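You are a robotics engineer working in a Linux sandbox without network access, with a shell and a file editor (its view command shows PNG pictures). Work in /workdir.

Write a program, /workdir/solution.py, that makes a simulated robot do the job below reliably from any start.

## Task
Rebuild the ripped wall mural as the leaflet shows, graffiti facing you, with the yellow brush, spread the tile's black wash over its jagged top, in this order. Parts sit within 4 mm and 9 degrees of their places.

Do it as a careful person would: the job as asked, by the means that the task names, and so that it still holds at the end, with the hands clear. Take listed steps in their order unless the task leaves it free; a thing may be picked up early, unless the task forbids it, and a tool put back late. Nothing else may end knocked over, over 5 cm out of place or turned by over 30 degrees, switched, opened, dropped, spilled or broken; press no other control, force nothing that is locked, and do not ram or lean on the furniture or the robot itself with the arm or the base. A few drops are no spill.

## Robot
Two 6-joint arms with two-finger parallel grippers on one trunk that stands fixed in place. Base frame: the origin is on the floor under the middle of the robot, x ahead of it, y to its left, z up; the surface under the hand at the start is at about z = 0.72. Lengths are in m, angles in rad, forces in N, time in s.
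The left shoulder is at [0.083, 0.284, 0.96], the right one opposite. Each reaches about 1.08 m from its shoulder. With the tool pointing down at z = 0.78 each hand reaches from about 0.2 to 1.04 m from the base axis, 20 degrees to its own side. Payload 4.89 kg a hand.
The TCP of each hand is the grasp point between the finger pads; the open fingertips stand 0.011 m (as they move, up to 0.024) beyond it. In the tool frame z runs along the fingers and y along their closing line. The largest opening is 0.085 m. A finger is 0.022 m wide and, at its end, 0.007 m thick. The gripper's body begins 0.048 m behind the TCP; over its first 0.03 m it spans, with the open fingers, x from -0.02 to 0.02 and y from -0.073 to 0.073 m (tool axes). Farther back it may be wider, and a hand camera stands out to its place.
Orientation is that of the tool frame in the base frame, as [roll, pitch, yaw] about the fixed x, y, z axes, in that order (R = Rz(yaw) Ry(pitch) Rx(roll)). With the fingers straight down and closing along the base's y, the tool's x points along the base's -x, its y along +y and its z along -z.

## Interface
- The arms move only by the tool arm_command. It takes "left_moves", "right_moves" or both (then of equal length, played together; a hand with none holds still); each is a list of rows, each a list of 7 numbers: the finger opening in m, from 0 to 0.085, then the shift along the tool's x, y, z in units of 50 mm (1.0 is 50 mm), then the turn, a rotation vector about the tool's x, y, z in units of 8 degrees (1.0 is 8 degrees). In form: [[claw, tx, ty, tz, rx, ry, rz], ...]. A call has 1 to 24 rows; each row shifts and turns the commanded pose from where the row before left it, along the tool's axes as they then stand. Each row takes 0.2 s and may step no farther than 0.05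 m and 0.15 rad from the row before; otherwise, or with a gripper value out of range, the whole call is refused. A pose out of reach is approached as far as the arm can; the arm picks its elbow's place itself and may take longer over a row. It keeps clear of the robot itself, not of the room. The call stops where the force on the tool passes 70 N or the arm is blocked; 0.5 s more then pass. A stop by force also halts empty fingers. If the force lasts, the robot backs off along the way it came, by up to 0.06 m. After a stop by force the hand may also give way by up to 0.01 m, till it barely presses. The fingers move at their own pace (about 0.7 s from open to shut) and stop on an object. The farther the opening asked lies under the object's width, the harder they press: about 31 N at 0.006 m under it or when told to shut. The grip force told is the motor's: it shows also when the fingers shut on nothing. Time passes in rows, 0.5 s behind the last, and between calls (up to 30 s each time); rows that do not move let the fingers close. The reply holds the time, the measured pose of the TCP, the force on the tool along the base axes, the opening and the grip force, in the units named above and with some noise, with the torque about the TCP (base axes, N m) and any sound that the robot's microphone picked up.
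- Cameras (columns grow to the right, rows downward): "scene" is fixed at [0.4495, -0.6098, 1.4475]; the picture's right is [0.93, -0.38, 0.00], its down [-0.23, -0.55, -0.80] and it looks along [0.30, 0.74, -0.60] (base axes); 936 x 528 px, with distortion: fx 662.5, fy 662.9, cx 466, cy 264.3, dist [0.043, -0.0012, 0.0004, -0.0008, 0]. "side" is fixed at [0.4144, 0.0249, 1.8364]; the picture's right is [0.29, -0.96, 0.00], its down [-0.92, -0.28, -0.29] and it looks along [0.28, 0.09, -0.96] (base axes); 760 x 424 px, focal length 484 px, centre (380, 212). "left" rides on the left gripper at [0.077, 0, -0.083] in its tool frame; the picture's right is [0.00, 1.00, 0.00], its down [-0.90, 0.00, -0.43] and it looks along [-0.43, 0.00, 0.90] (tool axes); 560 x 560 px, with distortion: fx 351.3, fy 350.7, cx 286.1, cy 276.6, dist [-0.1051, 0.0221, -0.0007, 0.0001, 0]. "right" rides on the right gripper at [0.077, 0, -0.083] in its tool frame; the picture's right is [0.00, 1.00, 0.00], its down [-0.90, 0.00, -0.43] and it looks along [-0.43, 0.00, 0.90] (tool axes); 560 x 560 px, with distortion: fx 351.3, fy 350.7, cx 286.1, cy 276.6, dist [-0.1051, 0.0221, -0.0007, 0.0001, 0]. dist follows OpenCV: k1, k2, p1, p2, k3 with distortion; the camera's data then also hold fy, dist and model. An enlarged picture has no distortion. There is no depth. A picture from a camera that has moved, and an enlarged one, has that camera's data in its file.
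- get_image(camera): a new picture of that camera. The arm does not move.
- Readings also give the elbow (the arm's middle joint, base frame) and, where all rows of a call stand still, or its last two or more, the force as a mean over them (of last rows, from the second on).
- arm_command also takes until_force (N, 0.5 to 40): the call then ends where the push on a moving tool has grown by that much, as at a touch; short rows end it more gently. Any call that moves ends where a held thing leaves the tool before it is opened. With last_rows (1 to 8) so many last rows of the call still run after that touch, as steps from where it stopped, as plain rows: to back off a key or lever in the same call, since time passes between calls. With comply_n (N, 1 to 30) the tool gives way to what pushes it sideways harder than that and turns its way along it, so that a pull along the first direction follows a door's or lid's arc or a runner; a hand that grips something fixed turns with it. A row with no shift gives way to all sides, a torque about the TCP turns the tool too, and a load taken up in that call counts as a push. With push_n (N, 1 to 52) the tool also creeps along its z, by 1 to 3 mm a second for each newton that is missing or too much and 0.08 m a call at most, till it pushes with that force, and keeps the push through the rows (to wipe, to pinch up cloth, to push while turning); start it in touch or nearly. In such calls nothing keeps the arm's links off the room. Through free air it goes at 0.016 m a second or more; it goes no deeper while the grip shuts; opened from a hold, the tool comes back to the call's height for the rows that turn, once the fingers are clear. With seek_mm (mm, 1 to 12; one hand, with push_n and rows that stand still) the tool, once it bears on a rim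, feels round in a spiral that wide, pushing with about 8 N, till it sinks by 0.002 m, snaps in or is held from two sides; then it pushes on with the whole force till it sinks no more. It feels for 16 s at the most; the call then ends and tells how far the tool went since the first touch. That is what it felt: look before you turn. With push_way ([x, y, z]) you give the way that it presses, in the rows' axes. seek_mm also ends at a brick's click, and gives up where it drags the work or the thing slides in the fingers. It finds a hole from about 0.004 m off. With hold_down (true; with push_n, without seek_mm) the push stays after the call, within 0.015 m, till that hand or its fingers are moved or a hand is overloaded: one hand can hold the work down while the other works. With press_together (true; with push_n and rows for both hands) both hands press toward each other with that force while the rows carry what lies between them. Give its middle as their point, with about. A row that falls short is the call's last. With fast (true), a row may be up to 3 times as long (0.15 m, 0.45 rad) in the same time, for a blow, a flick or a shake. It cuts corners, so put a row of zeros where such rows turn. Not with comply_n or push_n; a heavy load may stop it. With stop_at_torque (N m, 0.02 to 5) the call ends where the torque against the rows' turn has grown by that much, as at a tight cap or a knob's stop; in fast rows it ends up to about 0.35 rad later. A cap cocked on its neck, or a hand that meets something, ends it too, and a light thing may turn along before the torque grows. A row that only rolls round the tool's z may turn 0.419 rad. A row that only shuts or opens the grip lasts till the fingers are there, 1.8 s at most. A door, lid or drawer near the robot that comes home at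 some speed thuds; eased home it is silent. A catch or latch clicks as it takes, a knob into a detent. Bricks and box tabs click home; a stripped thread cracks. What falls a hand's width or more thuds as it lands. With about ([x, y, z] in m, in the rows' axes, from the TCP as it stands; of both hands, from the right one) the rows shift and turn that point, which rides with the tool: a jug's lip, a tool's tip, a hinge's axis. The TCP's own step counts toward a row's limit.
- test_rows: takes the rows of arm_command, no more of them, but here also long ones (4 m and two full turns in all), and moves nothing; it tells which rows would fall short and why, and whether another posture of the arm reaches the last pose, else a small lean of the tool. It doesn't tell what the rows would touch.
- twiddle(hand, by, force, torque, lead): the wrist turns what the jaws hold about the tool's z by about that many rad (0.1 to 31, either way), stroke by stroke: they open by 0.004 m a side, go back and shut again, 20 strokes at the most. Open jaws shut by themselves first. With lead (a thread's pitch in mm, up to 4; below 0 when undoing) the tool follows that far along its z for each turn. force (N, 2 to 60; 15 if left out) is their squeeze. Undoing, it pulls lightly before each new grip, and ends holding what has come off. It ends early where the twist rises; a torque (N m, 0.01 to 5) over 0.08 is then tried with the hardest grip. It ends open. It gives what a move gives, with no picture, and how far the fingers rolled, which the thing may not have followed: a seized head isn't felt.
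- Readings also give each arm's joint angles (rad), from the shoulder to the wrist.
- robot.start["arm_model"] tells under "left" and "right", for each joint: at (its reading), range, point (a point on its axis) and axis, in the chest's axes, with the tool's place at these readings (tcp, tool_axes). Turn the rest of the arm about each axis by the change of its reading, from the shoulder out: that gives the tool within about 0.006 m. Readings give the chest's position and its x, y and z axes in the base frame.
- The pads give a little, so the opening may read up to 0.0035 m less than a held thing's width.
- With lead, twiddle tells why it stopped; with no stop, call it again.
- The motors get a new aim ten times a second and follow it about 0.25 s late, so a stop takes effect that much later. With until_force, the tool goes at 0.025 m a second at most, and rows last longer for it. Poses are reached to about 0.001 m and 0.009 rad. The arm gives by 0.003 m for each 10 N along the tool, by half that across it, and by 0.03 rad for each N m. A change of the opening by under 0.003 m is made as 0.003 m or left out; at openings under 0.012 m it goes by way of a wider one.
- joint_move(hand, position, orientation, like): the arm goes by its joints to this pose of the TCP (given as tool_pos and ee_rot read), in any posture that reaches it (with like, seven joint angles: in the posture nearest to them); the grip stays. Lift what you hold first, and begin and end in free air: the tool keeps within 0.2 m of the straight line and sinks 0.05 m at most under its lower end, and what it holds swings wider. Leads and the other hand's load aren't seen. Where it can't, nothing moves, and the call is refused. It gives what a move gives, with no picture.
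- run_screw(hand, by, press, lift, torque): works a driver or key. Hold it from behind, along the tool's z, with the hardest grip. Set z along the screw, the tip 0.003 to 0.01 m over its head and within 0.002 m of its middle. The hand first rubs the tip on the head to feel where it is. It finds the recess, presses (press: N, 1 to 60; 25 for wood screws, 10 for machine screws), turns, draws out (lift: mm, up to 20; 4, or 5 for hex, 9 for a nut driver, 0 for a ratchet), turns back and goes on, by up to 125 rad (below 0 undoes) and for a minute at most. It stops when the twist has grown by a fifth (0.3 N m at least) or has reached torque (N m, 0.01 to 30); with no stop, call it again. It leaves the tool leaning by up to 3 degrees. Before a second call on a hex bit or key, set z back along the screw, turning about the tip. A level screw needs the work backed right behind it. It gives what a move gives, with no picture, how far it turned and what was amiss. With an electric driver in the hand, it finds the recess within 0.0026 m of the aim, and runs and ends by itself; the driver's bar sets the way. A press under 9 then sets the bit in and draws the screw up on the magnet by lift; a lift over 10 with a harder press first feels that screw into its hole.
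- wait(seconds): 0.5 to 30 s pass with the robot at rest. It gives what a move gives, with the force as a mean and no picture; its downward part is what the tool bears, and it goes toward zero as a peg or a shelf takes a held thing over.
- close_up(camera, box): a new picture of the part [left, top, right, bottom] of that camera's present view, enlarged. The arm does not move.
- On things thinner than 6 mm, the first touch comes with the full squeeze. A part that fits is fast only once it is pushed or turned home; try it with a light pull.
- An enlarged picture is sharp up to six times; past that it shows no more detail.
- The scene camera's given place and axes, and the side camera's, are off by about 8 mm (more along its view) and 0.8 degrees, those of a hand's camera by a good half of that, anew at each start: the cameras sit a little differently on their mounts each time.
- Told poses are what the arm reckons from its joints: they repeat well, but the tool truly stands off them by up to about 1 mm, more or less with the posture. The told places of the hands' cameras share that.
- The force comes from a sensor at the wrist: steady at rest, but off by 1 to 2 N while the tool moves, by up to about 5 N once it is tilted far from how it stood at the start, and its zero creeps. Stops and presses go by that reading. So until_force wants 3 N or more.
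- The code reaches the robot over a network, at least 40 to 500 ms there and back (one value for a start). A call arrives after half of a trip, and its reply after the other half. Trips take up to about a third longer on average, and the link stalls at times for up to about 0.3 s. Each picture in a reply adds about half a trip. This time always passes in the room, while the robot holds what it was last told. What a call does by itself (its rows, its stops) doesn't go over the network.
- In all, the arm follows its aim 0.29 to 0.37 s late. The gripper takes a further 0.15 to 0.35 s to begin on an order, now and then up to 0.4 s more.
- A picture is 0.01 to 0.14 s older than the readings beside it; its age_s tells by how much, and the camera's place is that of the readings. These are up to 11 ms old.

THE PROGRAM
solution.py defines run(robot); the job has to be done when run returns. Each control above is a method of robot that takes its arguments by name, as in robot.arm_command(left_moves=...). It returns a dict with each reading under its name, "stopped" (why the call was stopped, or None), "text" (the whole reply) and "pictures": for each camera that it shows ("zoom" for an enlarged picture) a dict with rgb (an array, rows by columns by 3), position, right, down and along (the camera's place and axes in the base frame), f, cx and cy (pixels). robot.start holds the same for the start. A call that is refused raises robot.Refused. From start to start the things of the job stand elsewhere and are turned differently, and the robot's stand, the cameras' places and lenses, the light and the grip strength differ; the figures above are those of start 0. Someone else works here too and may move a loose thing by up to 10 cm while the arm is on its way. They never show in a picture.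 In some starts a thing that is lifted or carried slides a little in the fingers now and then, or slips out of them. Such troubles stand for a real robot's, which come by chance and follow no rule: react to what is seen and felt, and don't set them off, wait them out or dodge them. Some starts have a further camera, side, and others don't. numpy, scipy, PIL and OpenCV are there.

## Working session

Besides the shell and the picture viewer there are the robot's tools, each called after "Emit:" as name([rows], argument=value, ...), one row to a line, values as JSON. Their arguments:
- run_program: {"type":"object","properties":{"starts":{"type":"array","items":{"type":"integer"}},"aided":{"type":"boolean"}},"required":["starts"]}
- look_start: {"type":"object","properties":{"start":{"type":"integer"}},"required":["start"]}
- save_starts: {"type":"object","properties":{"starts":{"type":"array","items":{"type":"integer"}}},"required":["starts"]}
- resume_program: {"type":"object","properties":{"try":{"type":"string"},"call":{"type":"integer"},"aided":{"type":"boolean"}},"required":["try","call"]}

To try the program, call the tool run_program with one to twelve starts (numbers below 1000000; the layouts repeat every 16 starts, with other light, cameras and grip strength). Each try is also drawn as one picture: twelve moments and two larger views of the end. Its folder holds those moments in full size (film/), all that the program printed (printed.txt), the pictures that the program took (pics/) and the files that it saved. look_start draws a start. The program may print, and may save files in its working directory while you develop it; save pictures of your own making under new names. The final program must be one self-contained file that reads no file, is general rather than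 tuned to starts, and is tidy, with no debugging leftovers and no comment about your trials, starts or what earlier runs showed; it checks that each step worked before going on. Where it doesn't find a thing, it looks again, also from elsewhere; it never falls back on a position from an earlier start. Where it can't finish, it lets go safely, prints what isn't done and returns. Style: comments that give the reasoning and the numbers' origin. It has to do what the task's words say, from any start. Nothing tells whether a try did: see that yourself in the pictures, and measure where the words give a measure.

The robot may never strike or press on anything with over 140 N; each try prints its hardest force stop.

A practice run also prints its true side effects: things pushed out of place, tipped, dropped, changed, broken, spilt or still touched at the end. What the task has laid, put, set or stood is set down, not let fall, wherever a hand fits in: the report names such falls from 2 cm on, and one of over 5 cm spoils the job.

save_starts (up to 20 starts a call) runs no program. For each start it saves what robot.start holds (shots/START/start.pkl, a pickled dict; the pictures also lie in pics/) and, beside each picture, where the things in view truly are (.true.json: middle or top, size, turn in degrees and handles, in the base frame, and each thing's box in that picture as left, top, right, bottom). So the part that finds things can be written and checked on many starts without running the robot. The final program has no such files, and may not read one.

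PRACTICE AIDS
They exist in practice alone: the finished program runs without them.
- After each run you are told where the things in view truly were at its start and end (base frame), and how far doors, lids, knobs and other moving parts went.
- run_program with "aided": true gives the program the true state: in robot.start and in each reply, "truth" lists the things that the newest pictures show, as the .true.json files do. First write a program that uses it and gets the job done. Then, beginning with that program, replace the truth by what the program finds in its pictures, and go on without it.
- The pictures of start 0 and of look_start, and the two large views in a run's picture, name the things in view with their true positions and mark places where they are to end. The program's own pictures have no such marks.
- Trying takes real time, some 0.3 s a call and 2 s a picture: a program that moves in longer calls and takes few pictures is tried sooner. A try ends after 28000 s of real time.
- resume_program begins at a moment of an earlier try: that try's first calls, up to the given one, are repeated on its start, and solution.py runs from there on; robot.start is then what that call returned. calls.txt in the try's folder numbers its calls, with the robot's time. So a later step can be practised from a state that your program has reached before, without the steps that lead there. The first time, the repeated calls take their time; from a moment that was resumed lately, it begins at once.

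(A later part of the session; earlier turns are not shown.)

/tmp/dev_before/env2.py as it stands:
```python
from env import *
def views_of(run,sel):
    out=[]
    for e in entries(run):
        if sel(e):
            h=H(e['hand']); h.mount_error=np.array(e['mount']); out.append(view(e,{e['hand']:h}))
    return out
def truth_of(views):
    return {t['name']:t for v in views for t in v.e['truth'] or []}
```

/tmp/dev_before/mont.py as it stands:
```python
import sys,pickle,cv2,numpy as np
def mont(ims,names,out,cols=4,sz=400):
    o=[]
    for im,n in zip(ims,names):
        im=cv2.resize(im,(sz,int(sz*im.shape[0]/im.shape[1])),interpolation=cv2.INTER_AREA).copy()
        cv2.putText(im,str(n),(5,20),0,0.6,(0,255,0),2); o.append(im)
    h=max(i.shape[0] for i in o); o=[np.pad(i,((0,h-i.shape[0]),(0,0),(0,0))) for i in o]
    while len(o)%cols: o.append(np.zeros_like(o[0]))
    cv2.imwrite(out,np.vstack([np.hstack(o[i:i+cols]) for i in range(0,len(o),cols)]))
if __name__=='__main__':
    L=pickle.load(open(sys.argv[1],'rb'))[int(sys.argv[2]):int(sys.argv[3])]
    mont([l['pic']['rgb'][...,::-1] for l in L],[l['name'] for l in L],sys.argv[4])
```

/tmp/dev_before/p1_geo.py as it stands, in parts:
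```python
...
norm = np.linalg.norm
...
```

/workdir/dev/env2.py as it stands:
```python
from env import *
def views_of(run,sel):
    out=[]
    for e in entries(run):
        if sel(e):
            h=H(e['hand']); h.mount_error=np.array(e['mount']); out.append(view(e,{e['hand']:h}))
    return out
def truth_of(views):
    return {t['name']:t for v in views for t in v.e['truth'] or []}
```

Emit:
run_program(starts=[32,33,34,35,36,37,38,39,40,41])

```text
start 32: the program ran to its end; ended at 892 s after 375 calls; force stops 0; side effects: none; picture: runs/035_start32/film.png
truly, at the start (base frame, m): blue wall piece middle [0.794, -0.175, 0.743], turned -102.0 degrees; green wall piece middle [0.799, 0.329, 0.744], turned -120.0 degrees; red wall piece middle [0.727, 0.179, 0.741], turned -86.0 degrees; purple wall piece middle [0.641, 0.205, 0.741], turned -171.0 degrees; yellow wall piece middle [0.891, 0.487, 0.741], turned 83.0 degrees; small wall piece middle [0.977, -0.193, 0.736], turned 72.0 degrees; jagged wall top middle [0.67, 0.357, 0.748], turned 4.0 degrees; yellow brush middle [0.642, 0.015, 0.744], turned -125.0 degrees; wash tile middle [0.65, -0.2, 0.724], turned -87.0 degrees; brush rest middle [0.648, 0.023, 0.732], turned -125.0 degrees; mould plate middle [0.71, -0.342, 0.75], turned -90.0 degrees; mould plate middle [0.71, -0.386, 0.75], turned -90.0 degrees; mould plate middle [0.71, -0.43, 0.75], turned -90.0 degrees; plate holder middle [0.71, -0.43, 0.727], turned -90.0 degrees
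truly, at the end (base frame, m): blue wall piece middle [0.82, 0.111, 0.763], turned -90.0 degrees; green wall piece middle [0.821, 0.03, 0.764], turned -90.0 degrees; red wall piece middle [0.821, 0.134, 0.799], turned -90.0 degrees; purple wall piece middle [0.82, 0.008, 0.799], turned -90.0 degrees; yellow wall piece middle [0.821, 0.071, 0.799], turned -90.0 degrees; small wall piece middle [0.821, 0.009, 0.836], turned -90.0 degrees; jagged wall top middle [0.821, 0.089, 0.848], turned 90.0 degrees; yellow brush middle [0.643, 0.014, 0.744], turned -125.0 degrees; mould plate middle [0.71, -0.518, 0.75], turned -90.0 degrees; mould plate middle [0.71, -0.474, 0.75], turned -90.0 degrees; mould plate middle [0.71, -0.43, 0.75], turned -90.0 degrees
The mural is rebuilt and its top is washed.

start 33: the program ran to its end; ended at 1006 s after 398 calls; force stops 0; side effects: none; picture: runs/035_start33/film.png
truly, at the start (base frame, m): blue wall piece middle [0.805, -0.185, 0.743], turned -2.0 degrees; green wall piece middle [0.742, 0.169, 0.744], turned -125.0 degrees; red wall piece middle [0.731, -0.051, 0.741], turned -111.0 degrees; purple wall piece middle [0.659, 0.211, 0.741], turned -175.0 degrees; yellow wall piece middle [0.871, 0.213, 0.741], turned 47.0 degrees; small wall piece middle [0.828, -0.246, 0.736], turned -52.0 degrees; jagged wall top middle [0.825, 0.362, 0.748], turned 85.0 degrees; yellow brush middle [0.628, 0.052, 0.744], turned -72.0 degrees; brush rest middle [0.625, 0.061, 0.732], turned -72.0 degrees; wash tile middle [0.65, -0.25, 0.724], turned -87.0 degrees; mould plate middle [0.71, -0.392, 0.75], turned -90.0 degrees
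truly, at the end (base frame, m): blue wall piece middle [0.82, 0.06, 0.763], turned -90.0 degrees; green wall piece middle [0.82, -0.021, 0.764], turned -90.0 degrees; red wall piece middle [0.82, 0.083, 0.799], turned -90.0 degrees; purple wall piece middle [0.82, -0.043, 0.799], turned -90.0 degrees; yellow wall piece middle [0.82, 0.02, 0.799], turned -90.0 degrees; small wall piece middle [0.821, -0.042, 0.836], turned -91.0 degrees; jagged wall top middle [0.82, 0.039, 0.848], turned 90.0 degrees; yellow brush middle [0.63, 0.049, 0.744], turned -71.0 degrees; mould plate middle [0.71, -0.48, 0.75], turned -90.0 degrees; mould plate middle [0.71, -0.524, 0.75], turned -90.0 degrees; mould plate middle [0.71, -0.436, 0.75], turned -90.0 degrees; mould plate middle [0.71, -0.568, 0.75], turned -90.0 degrees
the purple piece is not where it was seen; looking again
The mural is rebuilt and its top is washed.

start 34: the program ran to its end; ended at 925 s after 338 calls; force stops 0; side effects: none; picture: runs/035_start34/film.png
truly, at the start (base frame, m): blue wall piece middle [0.925, -0.197, 0.743], turned -94.0 degrees; green wall piece middle [0.785, 0.237, 0.744], turned -111.0 degrees; red wall piece middle [0.623, 0.145, 0.741], turned -174.0 degrees; purple wall piece middle [0.876, 0.182, 0.741], turned -147.0 degrees; yellow wall piece middle [0.89, 0.352, 0.741], turned 37.0 degrees; small wall piece middle [0.922, 0.076, 0.736], turned -65.0 degrees; jagged wall top middle [0.66, 0.279, 0.748], turned -128.0 degrees; yellow brush middle [0.661, -0.052, 0.744], turned -53.0 degrees; brush rest middle [0.655, -0.045, 0.732], turned -53.0 degrees; wash tile middle [0.65, -0.25, 0.724], turned -87.0 degrees; mould plate middle [0.71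, -0.392, 0.75], turned -90.0 degrees
truly, at the end (base frame, m): blue wall piece middle [0.819, 0.06, 0.763], turned -90.0 degrees; green wall piece middle [0.82, -0.021, 0.764], turned -90.0 degrees; red wall piece middle [0.82, 0.083, 0.799], turned -90.0 degrees; purple wall piece middle [0.82, -0.043, 0.799], turned -90.0 degrees; yellow wall piece middle [0.821, 0.02, 0.799], turned -90.0 degrees; small wall piece middle [0.82, -0.042, 0.836], turned -90.0 degrees; jagged wall top middle [0.82, 0.039, 0.848], turned 89.0 degrees; yellow brush middle [0.662, -0.053, 0.744], turned -53.0 degrees; mould plate middle [0.71, -0.48, 0.75], turned -90.0 degrees; mould plate middle [0.71, -0.524, 0.75], turned -90.0 degrees; mould plate middle [0.71, -0.436, 0.75], turned -90.0 degrees; mould plate middle [0.71, -0.568, 0.75], turned -90.0 degrees
The mural is rebuilt and its top is washed.

start 35: the program ran to its end; ended at 958 s after 370 calls; force stops 0; side effects: none; picture: runs/035_start35/film.png
truly, at the start (base frame, m): blue wall piece middle [0.816, -0.197, 0.743], turned -131.0 degrees; green wall piece middle [0.8, 0.314, 0.744], turned -82.0 degrees; red wall piece middle [0.929, -0.202, 0.741], turned 154.0 degrees; purple wall piece middle [0.925, 0.088, 0.741], turned -142.0 degrees; yellow wall piece middle [0.769, 0.465, 0.741], turned -18.0 degrees; small wall piece middle [0.727, -0.042, 0.736], turned 161.0 degrees; jagged wall top middle [0.671, 0.357, 0.748], turned -64.0 degrees; yellow brush middle [0.625, 0.045, 0.744], turned -83.0 degrees; wash tile middle [0.65, -0.2, 0.724], turned -87.0 degrees; mould plate middle [0.71, -0.342, 0.75], turned -90.0 degrees; mould plate middle [0.71, -0.386, 0.75], turned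 -90.0 degrees; brush rest middle [0.624, 0.054, 0.732], turned -83.0 degrees; mould plate middle [0.71, -0.43, 0.75], turned -90.0 degrees; plate holder middle [0.71, -0.43, 0.727], turned -90.0 degrees; mould plate middle [0.71, -0.474, 0.75], turned -90.0 degrees; mould side middle [0.826, -0.43, 0.756], turned -90.0 degrees
truly, at the end (base frame, m): blue wall piece middle [0.82, 0.111, 0.763], turned -90.0 degrees; green wall piece middle [0.82, 0.03, 0.764], turned -90.0 degrees; red wall piece middle [0.82, 0.134, 0.799], turned -90.0 degrees; purple wall piece middle [0.82, 0.008, 0.799], turned -90.0 degrees; yellow wall piece middle [0.82, 0.071, 0.799], turned -90.0 degrees; small wall piece middle [0.819, 0.008, 0.836], turned -90.0 degrees; jagged wall top middle [0.82, 0.089, 0.848], turned 89.0 degrees; yellow brush middle [0.624, 0.045, 0.744], turned -83.0 degrees; mould plate middle [0.71, -0.518, 0.75], turned -90.0 degrees; mould plate middle [0.71, -0.474, 0.75], turned -90.0 degrees; mould plate middle [0.71, -0.43, 0.75], turned -90.0 degrees
The mural is rebuilt and its top is washed.

start 36: the program ran to its end; ended at 996 s after 414 calls; force stops 0; side effects: none; picture: runs/035_start36/film.png
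truly, at the start (base frame, m): blue wall piece middle [0.914, -0.064, 0.743], turned 96.0 degrees; green wall piece middle [0.777, 0.207, 0.744], turned -76.0 degrees; red wall piece middle [0.818, -0.174, 0.741], turned 60.0 degrees; purple wall piece middle [0.862, 0.202, 0.741], turned -110.0 degrees; yellow wall piece middle [0.613, 0.166, 0.741], turned -66.0 degrees; small wall piece middle [0.919, -0.201, 0.736], turned 180.0 degrees; jagged wall top middle [0.735, 0.376, 0.748], turned 49.0 degrees; yellow brush middle [0.66, -0.079, 0.744], turned -120.0 degrees; mould plate middle [0.71, -0.392, 0.75], turned -90.0 degrees; wash tile middle [0.65, -0.25, 0.724], turned -87.0 degrees; mould plate middle [0.71, -0.436, 0.75], turned -90.0 degrees; mould plate middle [0.71, -0.48, 0.75], turned -90.0 degrees; plate holder middle [0.71, -0.48, 0.727], turned -90.0 degrees; mould side middle [0.826, -0.48, 0.756], turned -90.0 degrees; mould plate middle [0.71, -0.524, 0.75], turned -90.0 degrees; mould side middle [0.874, -0.48, 0.756], turned 90.0 degrees
truly, at the end (base frame, m): blue wall piece middle [0.819, 0.06, 0.763], turned -90.0 degrees; green wall piece middle [0.82, -0.02, 0.764], turned -90.0 degrees; red wall piece middle [0.82, 0.083, 0.799], turned -90.0 degrees; purple wall piece middle [0.82, -0.043, 0.799], turned -90.0 degrees; yellow wall piece middle [0.82, 0.02, 0.799], turned -90.0 degrees; small wall piece middle [0.82, -0.041, 0.836], turned -90.0 degrees; jagged wall top middle [0.82, 0.039, 0.848], turned 90.0 degrees; yellow brush middle [0.659, -0.077, 0.744], turned -121.0 degrees; mould plate middle [0.71, -0.48, 0.75], turned -90.0 degrees; mould plate middle [0.71, -0.524, 0.75], turned -90.0 degrees; mould plate middle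 [0.71, -0.436, 0.75], turned -90.0 degrees; mould plate middle [0.71, -0.568, 0.75], turned -90.0 degrees
the yellow piece is not where it was seen; looking again
The mural is rebuilt and its top is washed.

start 37: the program ran to its end; ended at 1063 s after 422 calls; force stops 0; side effects: none; picture: runs/035_start37/film.png
truly, at the start (base frame, m): blue wall piece middle [0.742, -0.183, 0.743], turned 80.0 degrees; green wall piece middle [0.669, 0.186, 0.744], turned -88.0 degrees; red wall piece middle [0.837, -0.183, 0.741], turned -97.0 degrees; purple wall piece middle [0.734, 0.054, 0.741], turned -162.0 degrees; yellow wall piece middle [0.861, 0.406, 0.741], turned 139.0 degrees; small wall piece middle [0.896, -0.179, 0.736], turned -13.0 degrees; jagged wall top middle [0.898, 0.178, 0.748], turned -83.0 degrees; yellow brush middle [0.624, 0.01, 0.744], turned -115.0 degrees; wash tile middle [0.65, -0.25, 0.724], turned -87.0 degrees; brush rest middle [0.628, 0.019, 0.732], turned -115.0 degrees; mould plate middle [0.71, -0.392, 0.75], turned -90.0 degrees; mould plate middle [0.71, -0.436, 0.75], turned -90.0 degrees
truly, at the end (base frame, m): blue wall piece middle [0.819, 0.061, 0.763], turned -90.0 degrees; green wall piece middle [0.82, -0.02, 0.764], turned -90.0 degrees; red wall piece middle [0.82, 0.084, 0.799], turned -90.0 degrees; purple wall piece middle [0.82, -0.042, 0.799], turned -90.0 degrees; yellow wall piece middle [0.82, 0.021, 0.799], turned -90.0 degrees; small wall piece middle [0.82, -0.041, 0.836], turned -90.0 degrees; jagged wall top middle [0.821, 0.039, 0.848], turned 90.0 degrees; yellow brush middle [0.623, 0.011, 0.744], turned -115.0 degrees; mould plate middle [0.71, -0.48, 0.75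], turned -90.0 degrees; mould plate middle [0.71, -0.524, 0.75], turned -90.0 degrees; mould plate middle [0.71, -0.436, 0.75], turned -90.0 degrees; mould plate middle [0.71, -0.568, 0.75], turned -90.0 degrees
the jagged top is not where it was seen; looking again
The mural is rebuilt and its top is washed.

start 38: the program ran to its end; ended at 1401 s after 567 calls; force stops 0; side effects: none; picture: runs/035_start38/film.png
truly, at the start (base frame, m): blue wall piece middle [0.908, -0.295, 0.743], turned -120.0 degrees; green wall piece middle [0.768, 0.228, 0.744], turned -97.0 degrees; red wall piece middle [0.869, -0.177, 0.741], turned 97.0 degrees; purple wall piece middle [0.705, 0.081, 0.741], turned 86.0 degrees; yellow wall piece middle [0.9, 0.363, 0.741], turned 55.0 degrees; small wall piece middle [0.781, -0.336, 0.736], turned -6.0 degrees; jagged wall top middle [0.649, 0.263, 0.748], turned -47.0 degrees; yellow brush middle [0.668, -0.066, 0.744], turned -65.0 degrees; wash tile middle [0.65, -0.25, 0.724], turned -87.0 degrees; mould plate middle [0.71, -0.392, 0.75], turned -90.0 degrees; brush rest middle [0.663, -0.058, 0.732], turned -65.0 degrees; mould plate middle [0.71, -0.436, 0.75], turned -90.0 degrees; mould plate middle [0.71, -0.48, 0.75], turned -90.0 degrees; plate holder middle [0.71, -0.48, 0.727], turned -90.0 degrees; mould plate middle [0.71, -0.524, 0.75], turned -90.0 degrees
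truly, at the end (base frame, m): blue wall piece middle [0.82, 0.06, 0.763], turned -90.0 degrees; green wall piece middle [0.819, -0.02, 0.764], turned -90.0 degrees; red wall piece middle [0.82, 0.084, 0.799], turned -90.0 degrees; purple wall piece middle [0.819, -0.042, 0.799], turned -90.0 degrees; yellow wall piece middle [0.82, 0.02, 0.799], turned -90.0 degrees; small wall piece middle [0.819, -0.041, 0.836], turned -89.0 degrees; jagged wall top middle [0.82, 0.039, 0.848], turned 90.0 degrees; yellow brush middle [0.668, -0.071, 0.744], turned -66.0 degrees; mould plate middle [0.71, -0.48, 0.75], turned -90.0 degrees; mould plate middle [0.71, -0.524, 0.75], turned -90.0 degrees; mould plate middle [0.71, -0.436, 0.75], turned -90.0 degrees; mould plate middle [0.71, -0.568, 0.75], turned -90.0 degrees
the purple piece is not where it was seen; looking again
the jagged top does not go onto its rods; looking again
The mural is rebuilt and its top is washed.

start 39: the program ran to its end; ended at 964 s after 373 calls; force stops 0; side effects: none; picture: runs/035_start39/film.png
truly, at the start (base frame, m): blue wall piece middle [0.767, -0.156, 0.743], turned 11.0 degrees; green wall piece middle [0.717, 0.196, 0.744], turned -60.0 degrees; red wall piece middle [0.656, -0.149, 0.741], turned 77.0 degrees; purple wall piece middle [0.915, 0.095, 0.741], turned -83.0 degrees; yellow wall piece middle [0.596, 0.302, 0.741], turned 121.0 degrees; small wall piece middle [0.827, -0.284, 0.736], turned 108.0 degrees; jagged wall top middle [0.852, 0.301, 0.748], turned 57.0 degrees; yellow brush middle [0.661, 0.015, 0.744], turned -82.0 degrees; wash tile middle [0.65, -0.25, 0.724], turned -87.0 degrees; brush rest middle [0.659, 0.025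, 0.732], turned -82.0 degrees; mould plate middle [0.71, -0.392, 0.75], turned -90.0 degrees
truly, at the end (base frame, m): blue wall piece middle [0.819, 0.06, 0.763], turned -90.0 degrees; green wall piece middle [0.82, -0.021, 0.764], turned -90.0 degrees; red wall piece middle [0.82, 0.083, 0.799], turned -90.0 degrees; purple wall piece middle [0.819, -0.043, 0.799], turned -90.0 degrees; yellow wall piece middle [0.821, 0.02, 0.799], turned -90.0 degrees; small wall piece middle [0.82, -0.042, 0.836], turned -90.0 degrees; jagged wall top middle [0.82, 0.039, 0.848], turned 90.0 degrees; yellow brush middle [0.662, 0.014, 0.744], turned -82.0 degrees; mould plate middle [0.71, -0.48, 0.75], turned -90.0 degrees; mould plate middle [0.71, -0.524, 0.75], turned -90.0 degrees; mould plate middle [0.71, -0.436, 0.75], turned -90.0 degrees; mould plate middle [0.71, -0.568, 0.75], turned -90.0 degrees
The mural is rebuilt and its top is washed.

start 40: the program ran to its end; ended at 880 s after 334 calls; force stops 0; side effects: none; picture: runs/035_start40/film.png
truly, at the start (base frame, m): blue wall piece middle [0.896, -0.243, 0.743], turned -122.0 degrees; green wall piece middle [0.777, 0.261, 0.744], turned -81.0 degrees; red wall piece middle [0.795, -0.112, 0.741], turned -135.0 degrees; purple wall piece middle [0.643, 0.238, 0.741], turned -173.0 degrees; yellow wall piece middle [0.851, 0.419, 0.741], turned -48.0 degrees; small wall piece middle [0.745, -0.251, 0.736], turned 126.0 degrees; jagged wall top middle [0.847, 0.251, 0.748], turned -104.0 degrees; yellow brush middle [0.714, 0.094, 0.744], turned -76.0 degrees; wash tile middle [0.65, -0.2, 0.724], turned -87.0 degrees
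truly, at the end (base frame, m): blue wall piece middle [0.82, 0.11, 0.763], turned -90.0 degrees; green wall piece middle [0.82, 0.03, 0.764], turned -90.0 degrees; red wall piece middle [0.82, 0.134, 0.799], turned -90.0 degrees; purple wall piece middle [0.82, 0.008, 0.799], turned -90.0 degrees; yellow wall piece middle [0.82, 0.071, 0.799], turned -90.0 degrees; small wall piece middle [0.819, 0.009, 0.836], turned -91.0 degrees; jagged wall top middle [0.82, 0.089, 0.848], turned 89.0 degrees; yellow brush middle [0.715, 0.092, 0.744], turned -77.0 degrees; mould plate middle [0.71, -0.518, 0.75], turned -90.0 degrees; mould plate middle [0.71, -0.474, 0.75], turned -90.0 degrees; mould plate middle [0.71, -0.43, 0.75], turned -90.0 degrees
The mural is rebuilt and its top is washed.

start 41: the program ran to its end; ended at 872 s after 355 calls; force stops 0; side effects: none; picture: runs/035_start41/film.png
truly, at the start (base frame, m): blue wall piece middle [0.849, -0.027, 0.743], turned -90.0 degrees; green wall piece middle [0.815, 0.324, 0.744], turned -68.0 degrees; red wall piece middle [0.596, -0.03, 0.741], turned -10.0 degrees; purple wall piece middle [0.739, 0.224, 0.741], turned -108.0 degrees; yellow wall piece middle [0.949, 0.428, 0.741], turned 169.0 degrees; small wall piece middle [0.664, -0.066, 0.736], turned 147.0 degrees; jagged wall top middle [0.588, 0.276, 0.748], turned 99.0 degrees; yellow brush middle [0.651, 0.101, 0.744], turned -78.0 degrees; wash tile middle [0.6, -0.2, 0.724], turned -87.0 degrees; mould plate middle [0.66, -0.342, 0.75], turned -90.0 degrees; brush rest middle [0.649, 0.11, 0.732], turned -78.0 degrees; mould plate middle [0.66, -0.386, 0.75], turned -90.0 degrees; mould plate middle [0.66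, -0.43, 0.75], turned -90.0 degrees
truly, at the end (base frame, m): blue wall piece middle [0.77, 0.11, 0.763], turned -90.0 degrees; green wall piece middle [0.77, 0.029, 0.764], turned -90.0 degrees; red wall piece middle [0.77, 0.133, 0.799], turned -90.0 degrees; purple wall piece middle [0.77, 0.007, 0.799], turned -90.0 degrees; yellow wall piece middle [0.769, 0.07, 0.799], turned -90.0 degrees; small wall piece middle [0.769, 0.009, 0.836], turned -91.0 degrees; jagged wall top middle [0.77, 0.089, 0.848], turned 89.0 degrees; yellow brush middle [0.653, 0.1, 0.744], turned -78.0 degrees; mould plate middle [0.66, -0.518, 0.75], turned -90.0 degrees; mould plate middle [0.66, -0.474, 0.75], turned -90.0 degrees; mould plate middle [0.66, -0.43, 0.75], turned -90.0 degrees; mould plate middle [0.66, -0.386, 0.75], turned -90.0 degrees; plate holder middle [0.66, -0.43, 0.727], turned -90.0 degrees; mould plate middle [0.66, -0.342, 0.75], turned -90.0 degrees
The mural is rebuilt and its top is washed.
```

```bash
cd /workdir && ls runs/035_start38 runs/035_start38/film && ls runs/035_start38/pics | tail -8 && cat runs/035_start38/printed.txt && cat dev/t_tops.py && cat dev/p8_paint.py
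```

```text
runs/035_start38:
calls.txt
film
film.png
pics
printed.txt
solution.py

runs/035_start38/film:
00_0s.png
01_44s.png
02_88s.png
03_166s.png
04_239s.png
05_329s.png
06_467s.png
07_651s.png
08_851s.png
09_1050s.png
10_1235s.png
11_1401s.png
595_zoom.json
595_zoom.png
612_zoom.json
612_zoom.png
620_zoom.json
620_zoom.png
622_zoom.json
622_zoom.png
the purple piece is not where it was seen; looking again
the jagged top does not go onto its rods; looking again
The mural is rebuilt and its top is washed.
from env2 import *
from mont import mont
import glob,json
ims=[];names=[]
for run in sys.argv[1:]:
    L=json.load(open(f'/workdir/runs/{run}/log.json')); P=sorted(glob.glob(f'/workdir/runs/{run}/pics/*zoom.png'))
    idx=[i for i,e in enumerate(L) if 'brightness' in e['tag']]
    for i in (idx[0],idx[-1]): ims.append(cv2.imread(P[i])); names.append(run)
mont(ims,names,'/workdir/dev/tops.png',cols=2 if len(ims)<=4 else 4,sz=700 if len(ims)<=4 else 450)


# ---------------------------------------------------------------- the wash

class Painter:
    """Brushes the wash onto the jagged top, with the brush upright and the hand leaning towards the robot."""

    TOP = PIECES[-1]
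    TIP = BRUSH.high * (1, 0, 0)
    LANES = np.array([0, -10, 10]) * MM  # the tuft is 16 mm wide, the wall 34 mm
    # From the high end to the low, as uphill strokes drag twice as hard. One row each: at 5 mm a second
    # the push keeps up with the bumps.
    STROKE = np.arange(-54, 57) * MM
    PUSH = 3.0  # newtons: the least that the wrist tells reliably

    def __init__(self, bench):
        self.bench = bench
        self.hand = self.held = None  # the brush's pose in that hand's tool frame
        self.dry = None
        self.strokes = 0
        self.done = False

    @property
    def seat(self):
        return self.bench.base @ self.TOP.seat

    @property
    def tip(self):
        return apply(self.hand.pose @ self.held, self.TIP)

    def plumb(self, point):
        """The brush's pose with its tip on the point. The pads close along the wall. So they bear the strokes'
        drag flat on, and the brush could turn between them only across the wall, where little pulls."""
        return flat(*point, heading(self.bench.base) - np.pi / 2) @ frame((0, np.pi / 2, 0)) @ frame(at=-self.TIP)

    def bring_tip(self, point):
        self.bench.go(self.hand, self.plumb(point) @ inv(self.held))

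    def touch(self, point):
        """Lower the tip onto a point. Returns whether something is there, and the upward force read in free air."""
        self.hand.slide(point + UP * SAG - self.tip, 5 * MM, until_force=6)
        zero = self.hand.force[2]
        touched = not self.hand.slide(-UP * 2 * SAG, MM, until_force=self.PUSH)
        if not self.hand.holds():
            raise Trouble('the brush slipped out')
        return touched, zero

    def brightness(self):
        """Of a grid of places on the top, against the wall's front, which cancels the camera's exposure."""
        self.bring_tip(apply(self.seat, (0, -0.035, self.TOP.high[2] + 0.07)))
        view = self.hand.look(apply(self.seat, self.TOP.middle), 0.17)
        # Seen from the front at a slant, the rough top's first few millimetres can't be told from the face below.
        xs, ys = np.arange(-54, 57, 3) * MM, np.arange(-10, 15, 2) * MM
        top = view.sample(apply(self.seat, grid(xs, ys, self.TOP.level_at(xs))))
        return top[..., 0] - np.nanmedian(view.sample(apply(self.seat, self.TOP.cells)[None])[..., 0])

    def note_tip(self, tip):
        """Take it that the brush has slid and turned between the pads till its tip is here."""
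        tip = apply(inv(self.hand.pose), tip) * (1, 0, 1)
        axis = tip - (0, 0, finger_reach(HANDLE_WIDTH) - 11 * MM)
        turn = frame(np.cross(self.held[:3, 0], axis / norm(axis)))[:3, :3] @ self.held[:3, :3]
        self.held[:] = frame(turn, tip - turn @ self.TIP)  # in place: it is also set down by this pose

    def dip(self):
        """Load the brush. It creeps in the fingers as it works; the camera's bearing of its tip and the
        height of the touch tell how far."""
        hand, tile = self.hand, self.bench.where[TILE]
        self.bring_tip(tile[:3, 3] + (-0.03, 0, 0.1))
        tile = find_again([hand.look(tile[:3, 3], 0.17)], TILE, tile, near=True)
        if tile is None:
            raise Trouble('the tile is not where it was seen')
        self.bench.where[TILE] = tile
        view = hand.look(self.tip, 0.08)
        end = bristles_end(view, hand.pose, self.tip)
        way = UP if end is None else end - view.eye
        if end is not None:
            self.note_tip(end)
        if not self.touch(tile[:3, 3])[0]:
            raise Trouble('the brush did not touch the wash')
        self.note_tip(self.tip + way * (tile[2, 3] - self.tip[2]) / way[2])
        hand.rise(0.06)

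    def stroke(self, y):
        """Draw the brush along a lane; give that up if its tip sinks under the top, and so has run off its edge."""
        hand, xs = self.hand, self.STROKE
        path = apply(self.seat, np.c_[xs, y + 0 * xs, self.TOP.level_at(xs)])
        self.bring_tip(path[0] + UP * 0.03)
        on_top, zero = self.touch(path[0])
        push = max(1.0, self.PUSH + zero)  # the push goes by the reading, which is not zero in free air
        for first in range(0, len(path) - 1, 22):
            if on_top:
                part = path[first:first + 23]
                hand.aim = frame(hand.aim[:3, :3], hand.pose[:3, 3])
                hand.play([moved(hand.aim, point - part[0]) for point in part[1:]],
                          push_n=float(push), push_way=(-hand.aim[2, :3]).tolist())
                on_top = not hand.reply['stopped'] and self.tip[2] > part[-1, 2] - 8 * MM
        if on_top:
            self.touch(path[-1] + (path[-1] - path[-2]))  # going downhill the tuft trails, and leaves the end bare
        hand.rise(0.035)
        if not hand.holds():
            raise Trouble('the brush slipped out')
        return on_top

    def wash(self, hand, held):
        """Dip and brush, every lane twice and then on till the top shows dark all over."""
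        self.hand, self.held, taken = hand, held, held.copy()
        while not self.done:
            self.dip()
            # Beyond this the hand would come too near the table when the brush is laid back.
            if angle(inv(taken) @ held) > 10 * DEG or abs((inv(taken) @ held)[0, 3]) > 0.02:
                raise Trouble('the brush has shifted in the fingers')
            if self.dry is None:
                self.dry = self.brightness()
            self.stroke(self.LANES[self.strokes % 3])
            self.strokes += 1
            if self.strokes % 3 == 0:
                # The wash halves the plaster's brightness, which is 0.7 as a logarithm; cracks hardly change.
                covered = np.mean(self.dry - self.brightness() > 0.3)
                self.done = self.strokes >= 6 and covered > (0.95 if self.strokes < 12 else 0.85)
                if self.strokes >= 12 and not self.done:
                    raise Trouble('the wash does not cover the top')
```

View /workdir/runs/035_start38/film.png

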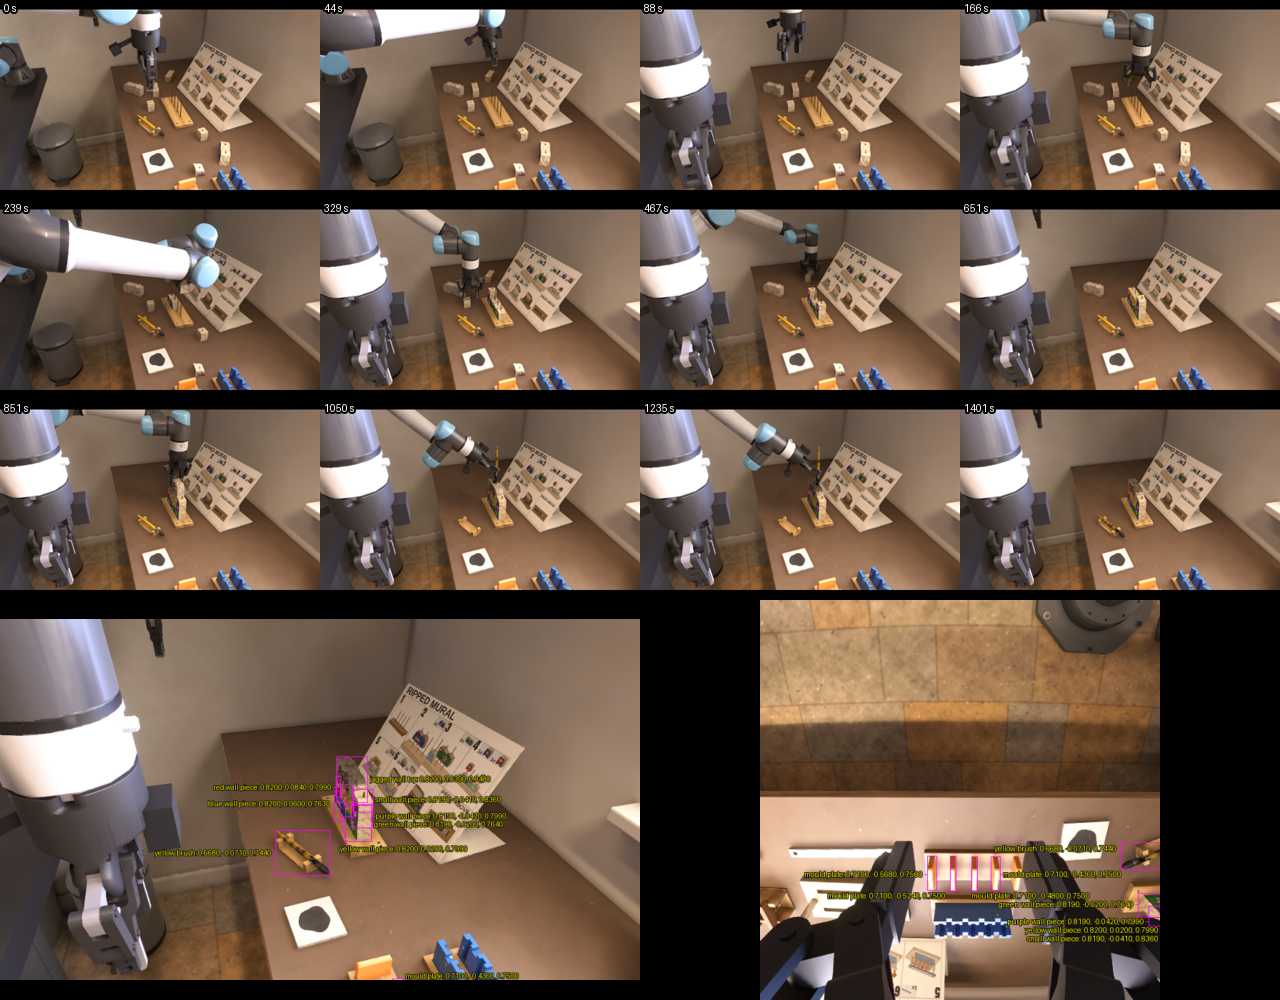

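```bash
cd /workdir && cat dev/mont.py && cat runs/035_start38/pics/612_zoom.json && cat > dev/t_final.py <<'E'
import sys,glob,json,cv2,numpy as np
from mont import mont
ims=[];names=[]
for run in sys.argv[1:]:
    P=sorted(glob.glob(f'/workdir/runs/{run}/pics/*zoom.png'))
    # the last close-up whose camera looks at the top's middle
    best=None
    for p in P[::-1][:8]:
        j=json.load(open(p[:-3]+'json')); pos=np.array(j['position'])
        if pos[2]>0.97 and pos[0]>0.55 and abs(j['along'][0])>0.05:
            best=p; break
    print(run,best,[np.round(json.load(open(p[:-3]+'json'))['position'],2).tolist() for p in P[-4:]])
E
cd dev && python3 t_final.py $(ls ../runs | grep ^035_)
```

```text
import sys,pickle,cv2,numpy as np
def mont(ims,names,out,cols=4,sz=400):
    o=[]
    for im,n in zip(ims,names):
        im=cv2.resize(im,(sz,int(sz*im.shape[0]/im.shape[1])),interpolation=cv2.INTER_AREA).copy()
        cv2.putText(im,str(n),(5,20),0,0.6,(0,255,0),2); o.append(im)
    h=max(i.shape[0] for i in o); o=[np.pad(i,((0,h-i.shape[0]),(0,0),(0,0))) for i in o]
    while len(o)%cols: o.append(np.zeros_like(o[0]))
    cv2.imwrite(out,np.vstack([np.hstack(o[i:i+cols]) for i in range(0,len(o),cols)]))
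if __name__=='__main__':
    L=pickle.load(open(sys.argv[1],'rb'))[int(sys.argv[2]):int(sys.argv[3])]
    mont([l['pic']['rgb'][...,::-1] for l in L],[l['name'] for l in L],sys.argv[4])
{"position": [0.6604, 0.0374, 1.024], "right": [-0.0082, 1.0, -0.004], "down": [0.2315, 0.0057, 0.9728], "along": [0.9728, 0.0071, -0.2315], "f": 581.2, "cx": 270.9, "cy": 499.1, "age_s": 0.115}035_start32 /workdir/runs/035_start32/pics/422_zoom.png [[0.5, -0.2, 0.91], [0.66, 0.09, 1.03], [0.58, 0.06, 1.04], [0.71, -0.03, 1.04]]
035_start33 /workdir/runs/035_start33/pics/446_zoom.png [[0.5, -0.25, 0.91], [0.66, 0.04, 1.02], [0.55, 0.02, 1.04], [0.71, 0.08, 1.04]]
035_start34 /workdir/runs/035_start34/pics/382_zoom.png [[0.5, -0.25, 0.9], [0.66, 0.04, 1.02], [0.6, -0.1, 1.04], [0.73, -0.0, 1.04]]
035_start35 /workdir/runs/035_start35/pics/418_zoom.png [[0.5, -0.2, 0.91], [0.66, 0.09, 1.04], [0.55, 0.03, 1.04], [0.7, 0.05, 1.04]]
035_start36 /workdir/runs/035_start36/pics/464_zoom.png [[0.49, -0.25, 0.91], [0.66, 0.04, 1.03], [0.59, -0.04, 1.04], [0.73, -0.12, 1.04]]
035_start37 /workdir/runs/035_start37/pics/472_zoom.png [[0.5, -0.25, 0.91], [0.66, 0.04, 1.03], [0.55, 0.04, 1.05], [0.7, -0.02, 1.04]]
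035_start38 /workdir/runs/035_start38/pics/622_zoom.png [[0.5, -0.25, 0.91], [0.66, 0.04, 1.02], [0.59, -0.1, 1.04], [0.74, -0.03, 1.04]]
035_start39 /workdir/runs/035_start39/pics/418_zoom.png [[0.5, -0.25, 0.91], [0.66, 0.04, 1.03], [0.58, 0.0, 1.04], [0.74, 0.02, 1.04]]
035_start40 /workdir/runs/035_start40/pics/381_zoom.png [[0.49, -0.2, 0.91], [0.66, 0.09, 1.03], [0.63, 0.07, 1.04], [0.79, 0.11, 1.04]]
035_start41 /workdir/runs/035_start41/pics/401_zoom.png [[0.45, -0.2, 0.9], [0.61, 0.09, 1.02], [0.57, 0.08, 1.04], [0.73, 0.12, 1.04]]
```

```bash
cd /workdir && cat dev/calls.py; head -c 1500 runs/035_start38/calls.txt; wc -l runs/035_start38/calls.txt
```

```text
import json,sys,numpy as np
C=json.load(open(sys.argv[1]+'/calls.json'))
for c in C:
    if int(sys.argv[2])<=c['n']<=int(sys.argv[3]):
        r=c['rep']; kw=c['kw']; side='left' if 'left_moves' in kw or kw.get('camera')=='left' else 'right'
        if c['k']=='close_up': print(c['n'],c['tag'],'look',side); continue
        print(c['n'],c['tag'],side[0],len(kw.get(side+'_moves',[])),{k:v for k,v in kw.items() if 'moves' not in k and k!='push_way'} or '',np.round(r[side+'_tool_pos'],4),r[side+'_contact_force'],r[side+'_gripper_width'],r[side+'_grip_force'],(r['stopped'] or '')[:60])
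1 3.0 s arm_command
2 5.5 s arm_command
3 5.7 s close_up
4 10.4 s arm_command
5 10.6 s close_up
6 14.5 s arm_command
7 14.6 s close_up
8 20.4 s arm_command
9 21.6 s arm_command
10 21.8 s close_up
11 27.6 s arm_command
12 30.0 s arm_command
13 30.1 s close_up
14 35.3 s arm_command
15 35.5 s close_up
16 39.4 s arm_command
17 44.1 s arm_command
18 44.2 s close_up
19 48.0 s arm_command
20 48.1 s close_up
21 53.9 s arm_command
22 55.3 s arm_command
23 55.5 s close_up
24 61.2 s arm_command
25 63.7 s arm_command
26 63.8 s close_up
27 69.0 s arm_command
28 69.1 s close_up
29 72.8 s arm_command
30 73.0 s close_up
31 75.3 s arm_command
32 75.5 s close_up
33 77.8 s arm_command
34 77.9 s close_up
35 80.3 s arm_command
36 80.4 s close_up
37 84.2 s arm_command
38 88.2 s arm_command
39 88.4 s close_up
40 92.3 s arm_command
41 92.5 s close_up
42 95.0 s arm_command
43 95.2 s close_up
44 97.6 s arm_command
45 97.7 s close_up
46 99.6 s arm_command
47 99.8 s close_up
48 102.1 s arm_command
49 102.3 s close_up
50 110.2 s arm_command
51 110.4 s close_up
52 112.5 s arm_command
53 112.7 s close_up
54 129.0 s arm_command
55 130.6 s wait
56 130.8 s close_up
57 136.5 s arm_command
58 138.6 s arm_command
59 142.2 s arm_command
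60 142.4 s close_up
61 147.6 s arm_command
62 147.7 s close_up
63 153.6 s arm_command
64 156.4 s arm_command
65 158.1 s wait
66 161.5 s arm_command
67 161.7 s close_up
68 166.2 s arm_command
69 166.4 s close_up
70 171.9 s arm_command
71 176.1 s arm_command
72 176.3 s close_up
73 1567 runs/035_start38/calls.txt
```

```bash
cd /workdir && cat > dev/t_final.py <<'E'
import sys,glob,json,cv2,numpy as np
from mont import mont
ims=[];names=[]
for run in sys.argv[1:]:
    P=sorted(glob.glob(f'/workdir/runs/{run}/pics/*zoom.png'))
    J=[json.load(open(p[:-3]+'json')) for p in P]
    last=J[-3]
    same=[p for p,j in zip(P,J) if np.linalg.norm(np.subtract(j['position'],last['position']))<0.025 and np.dot(j['along'],last['along'])>0.99]
    for p,t in ((same[0],'dry'),(same[-1],'end')):
        ims.append(cv2.imread(p)); names.append(run[-7:]+' '+t)
    print(run,len(same))
mont(ims,names,'/workdir/dev/tops.png',cols=4,sz=400)
E
cd dev && python3 t_final.py $(ls ../runs | grep ^035_)
```

```text
035_start32 3
035_start33 3
035_start34 3
035_start35 2
035_start36 3
035_start37 3
035_start38 3
035_start39 3
035_start40 3
035_start41 3
```

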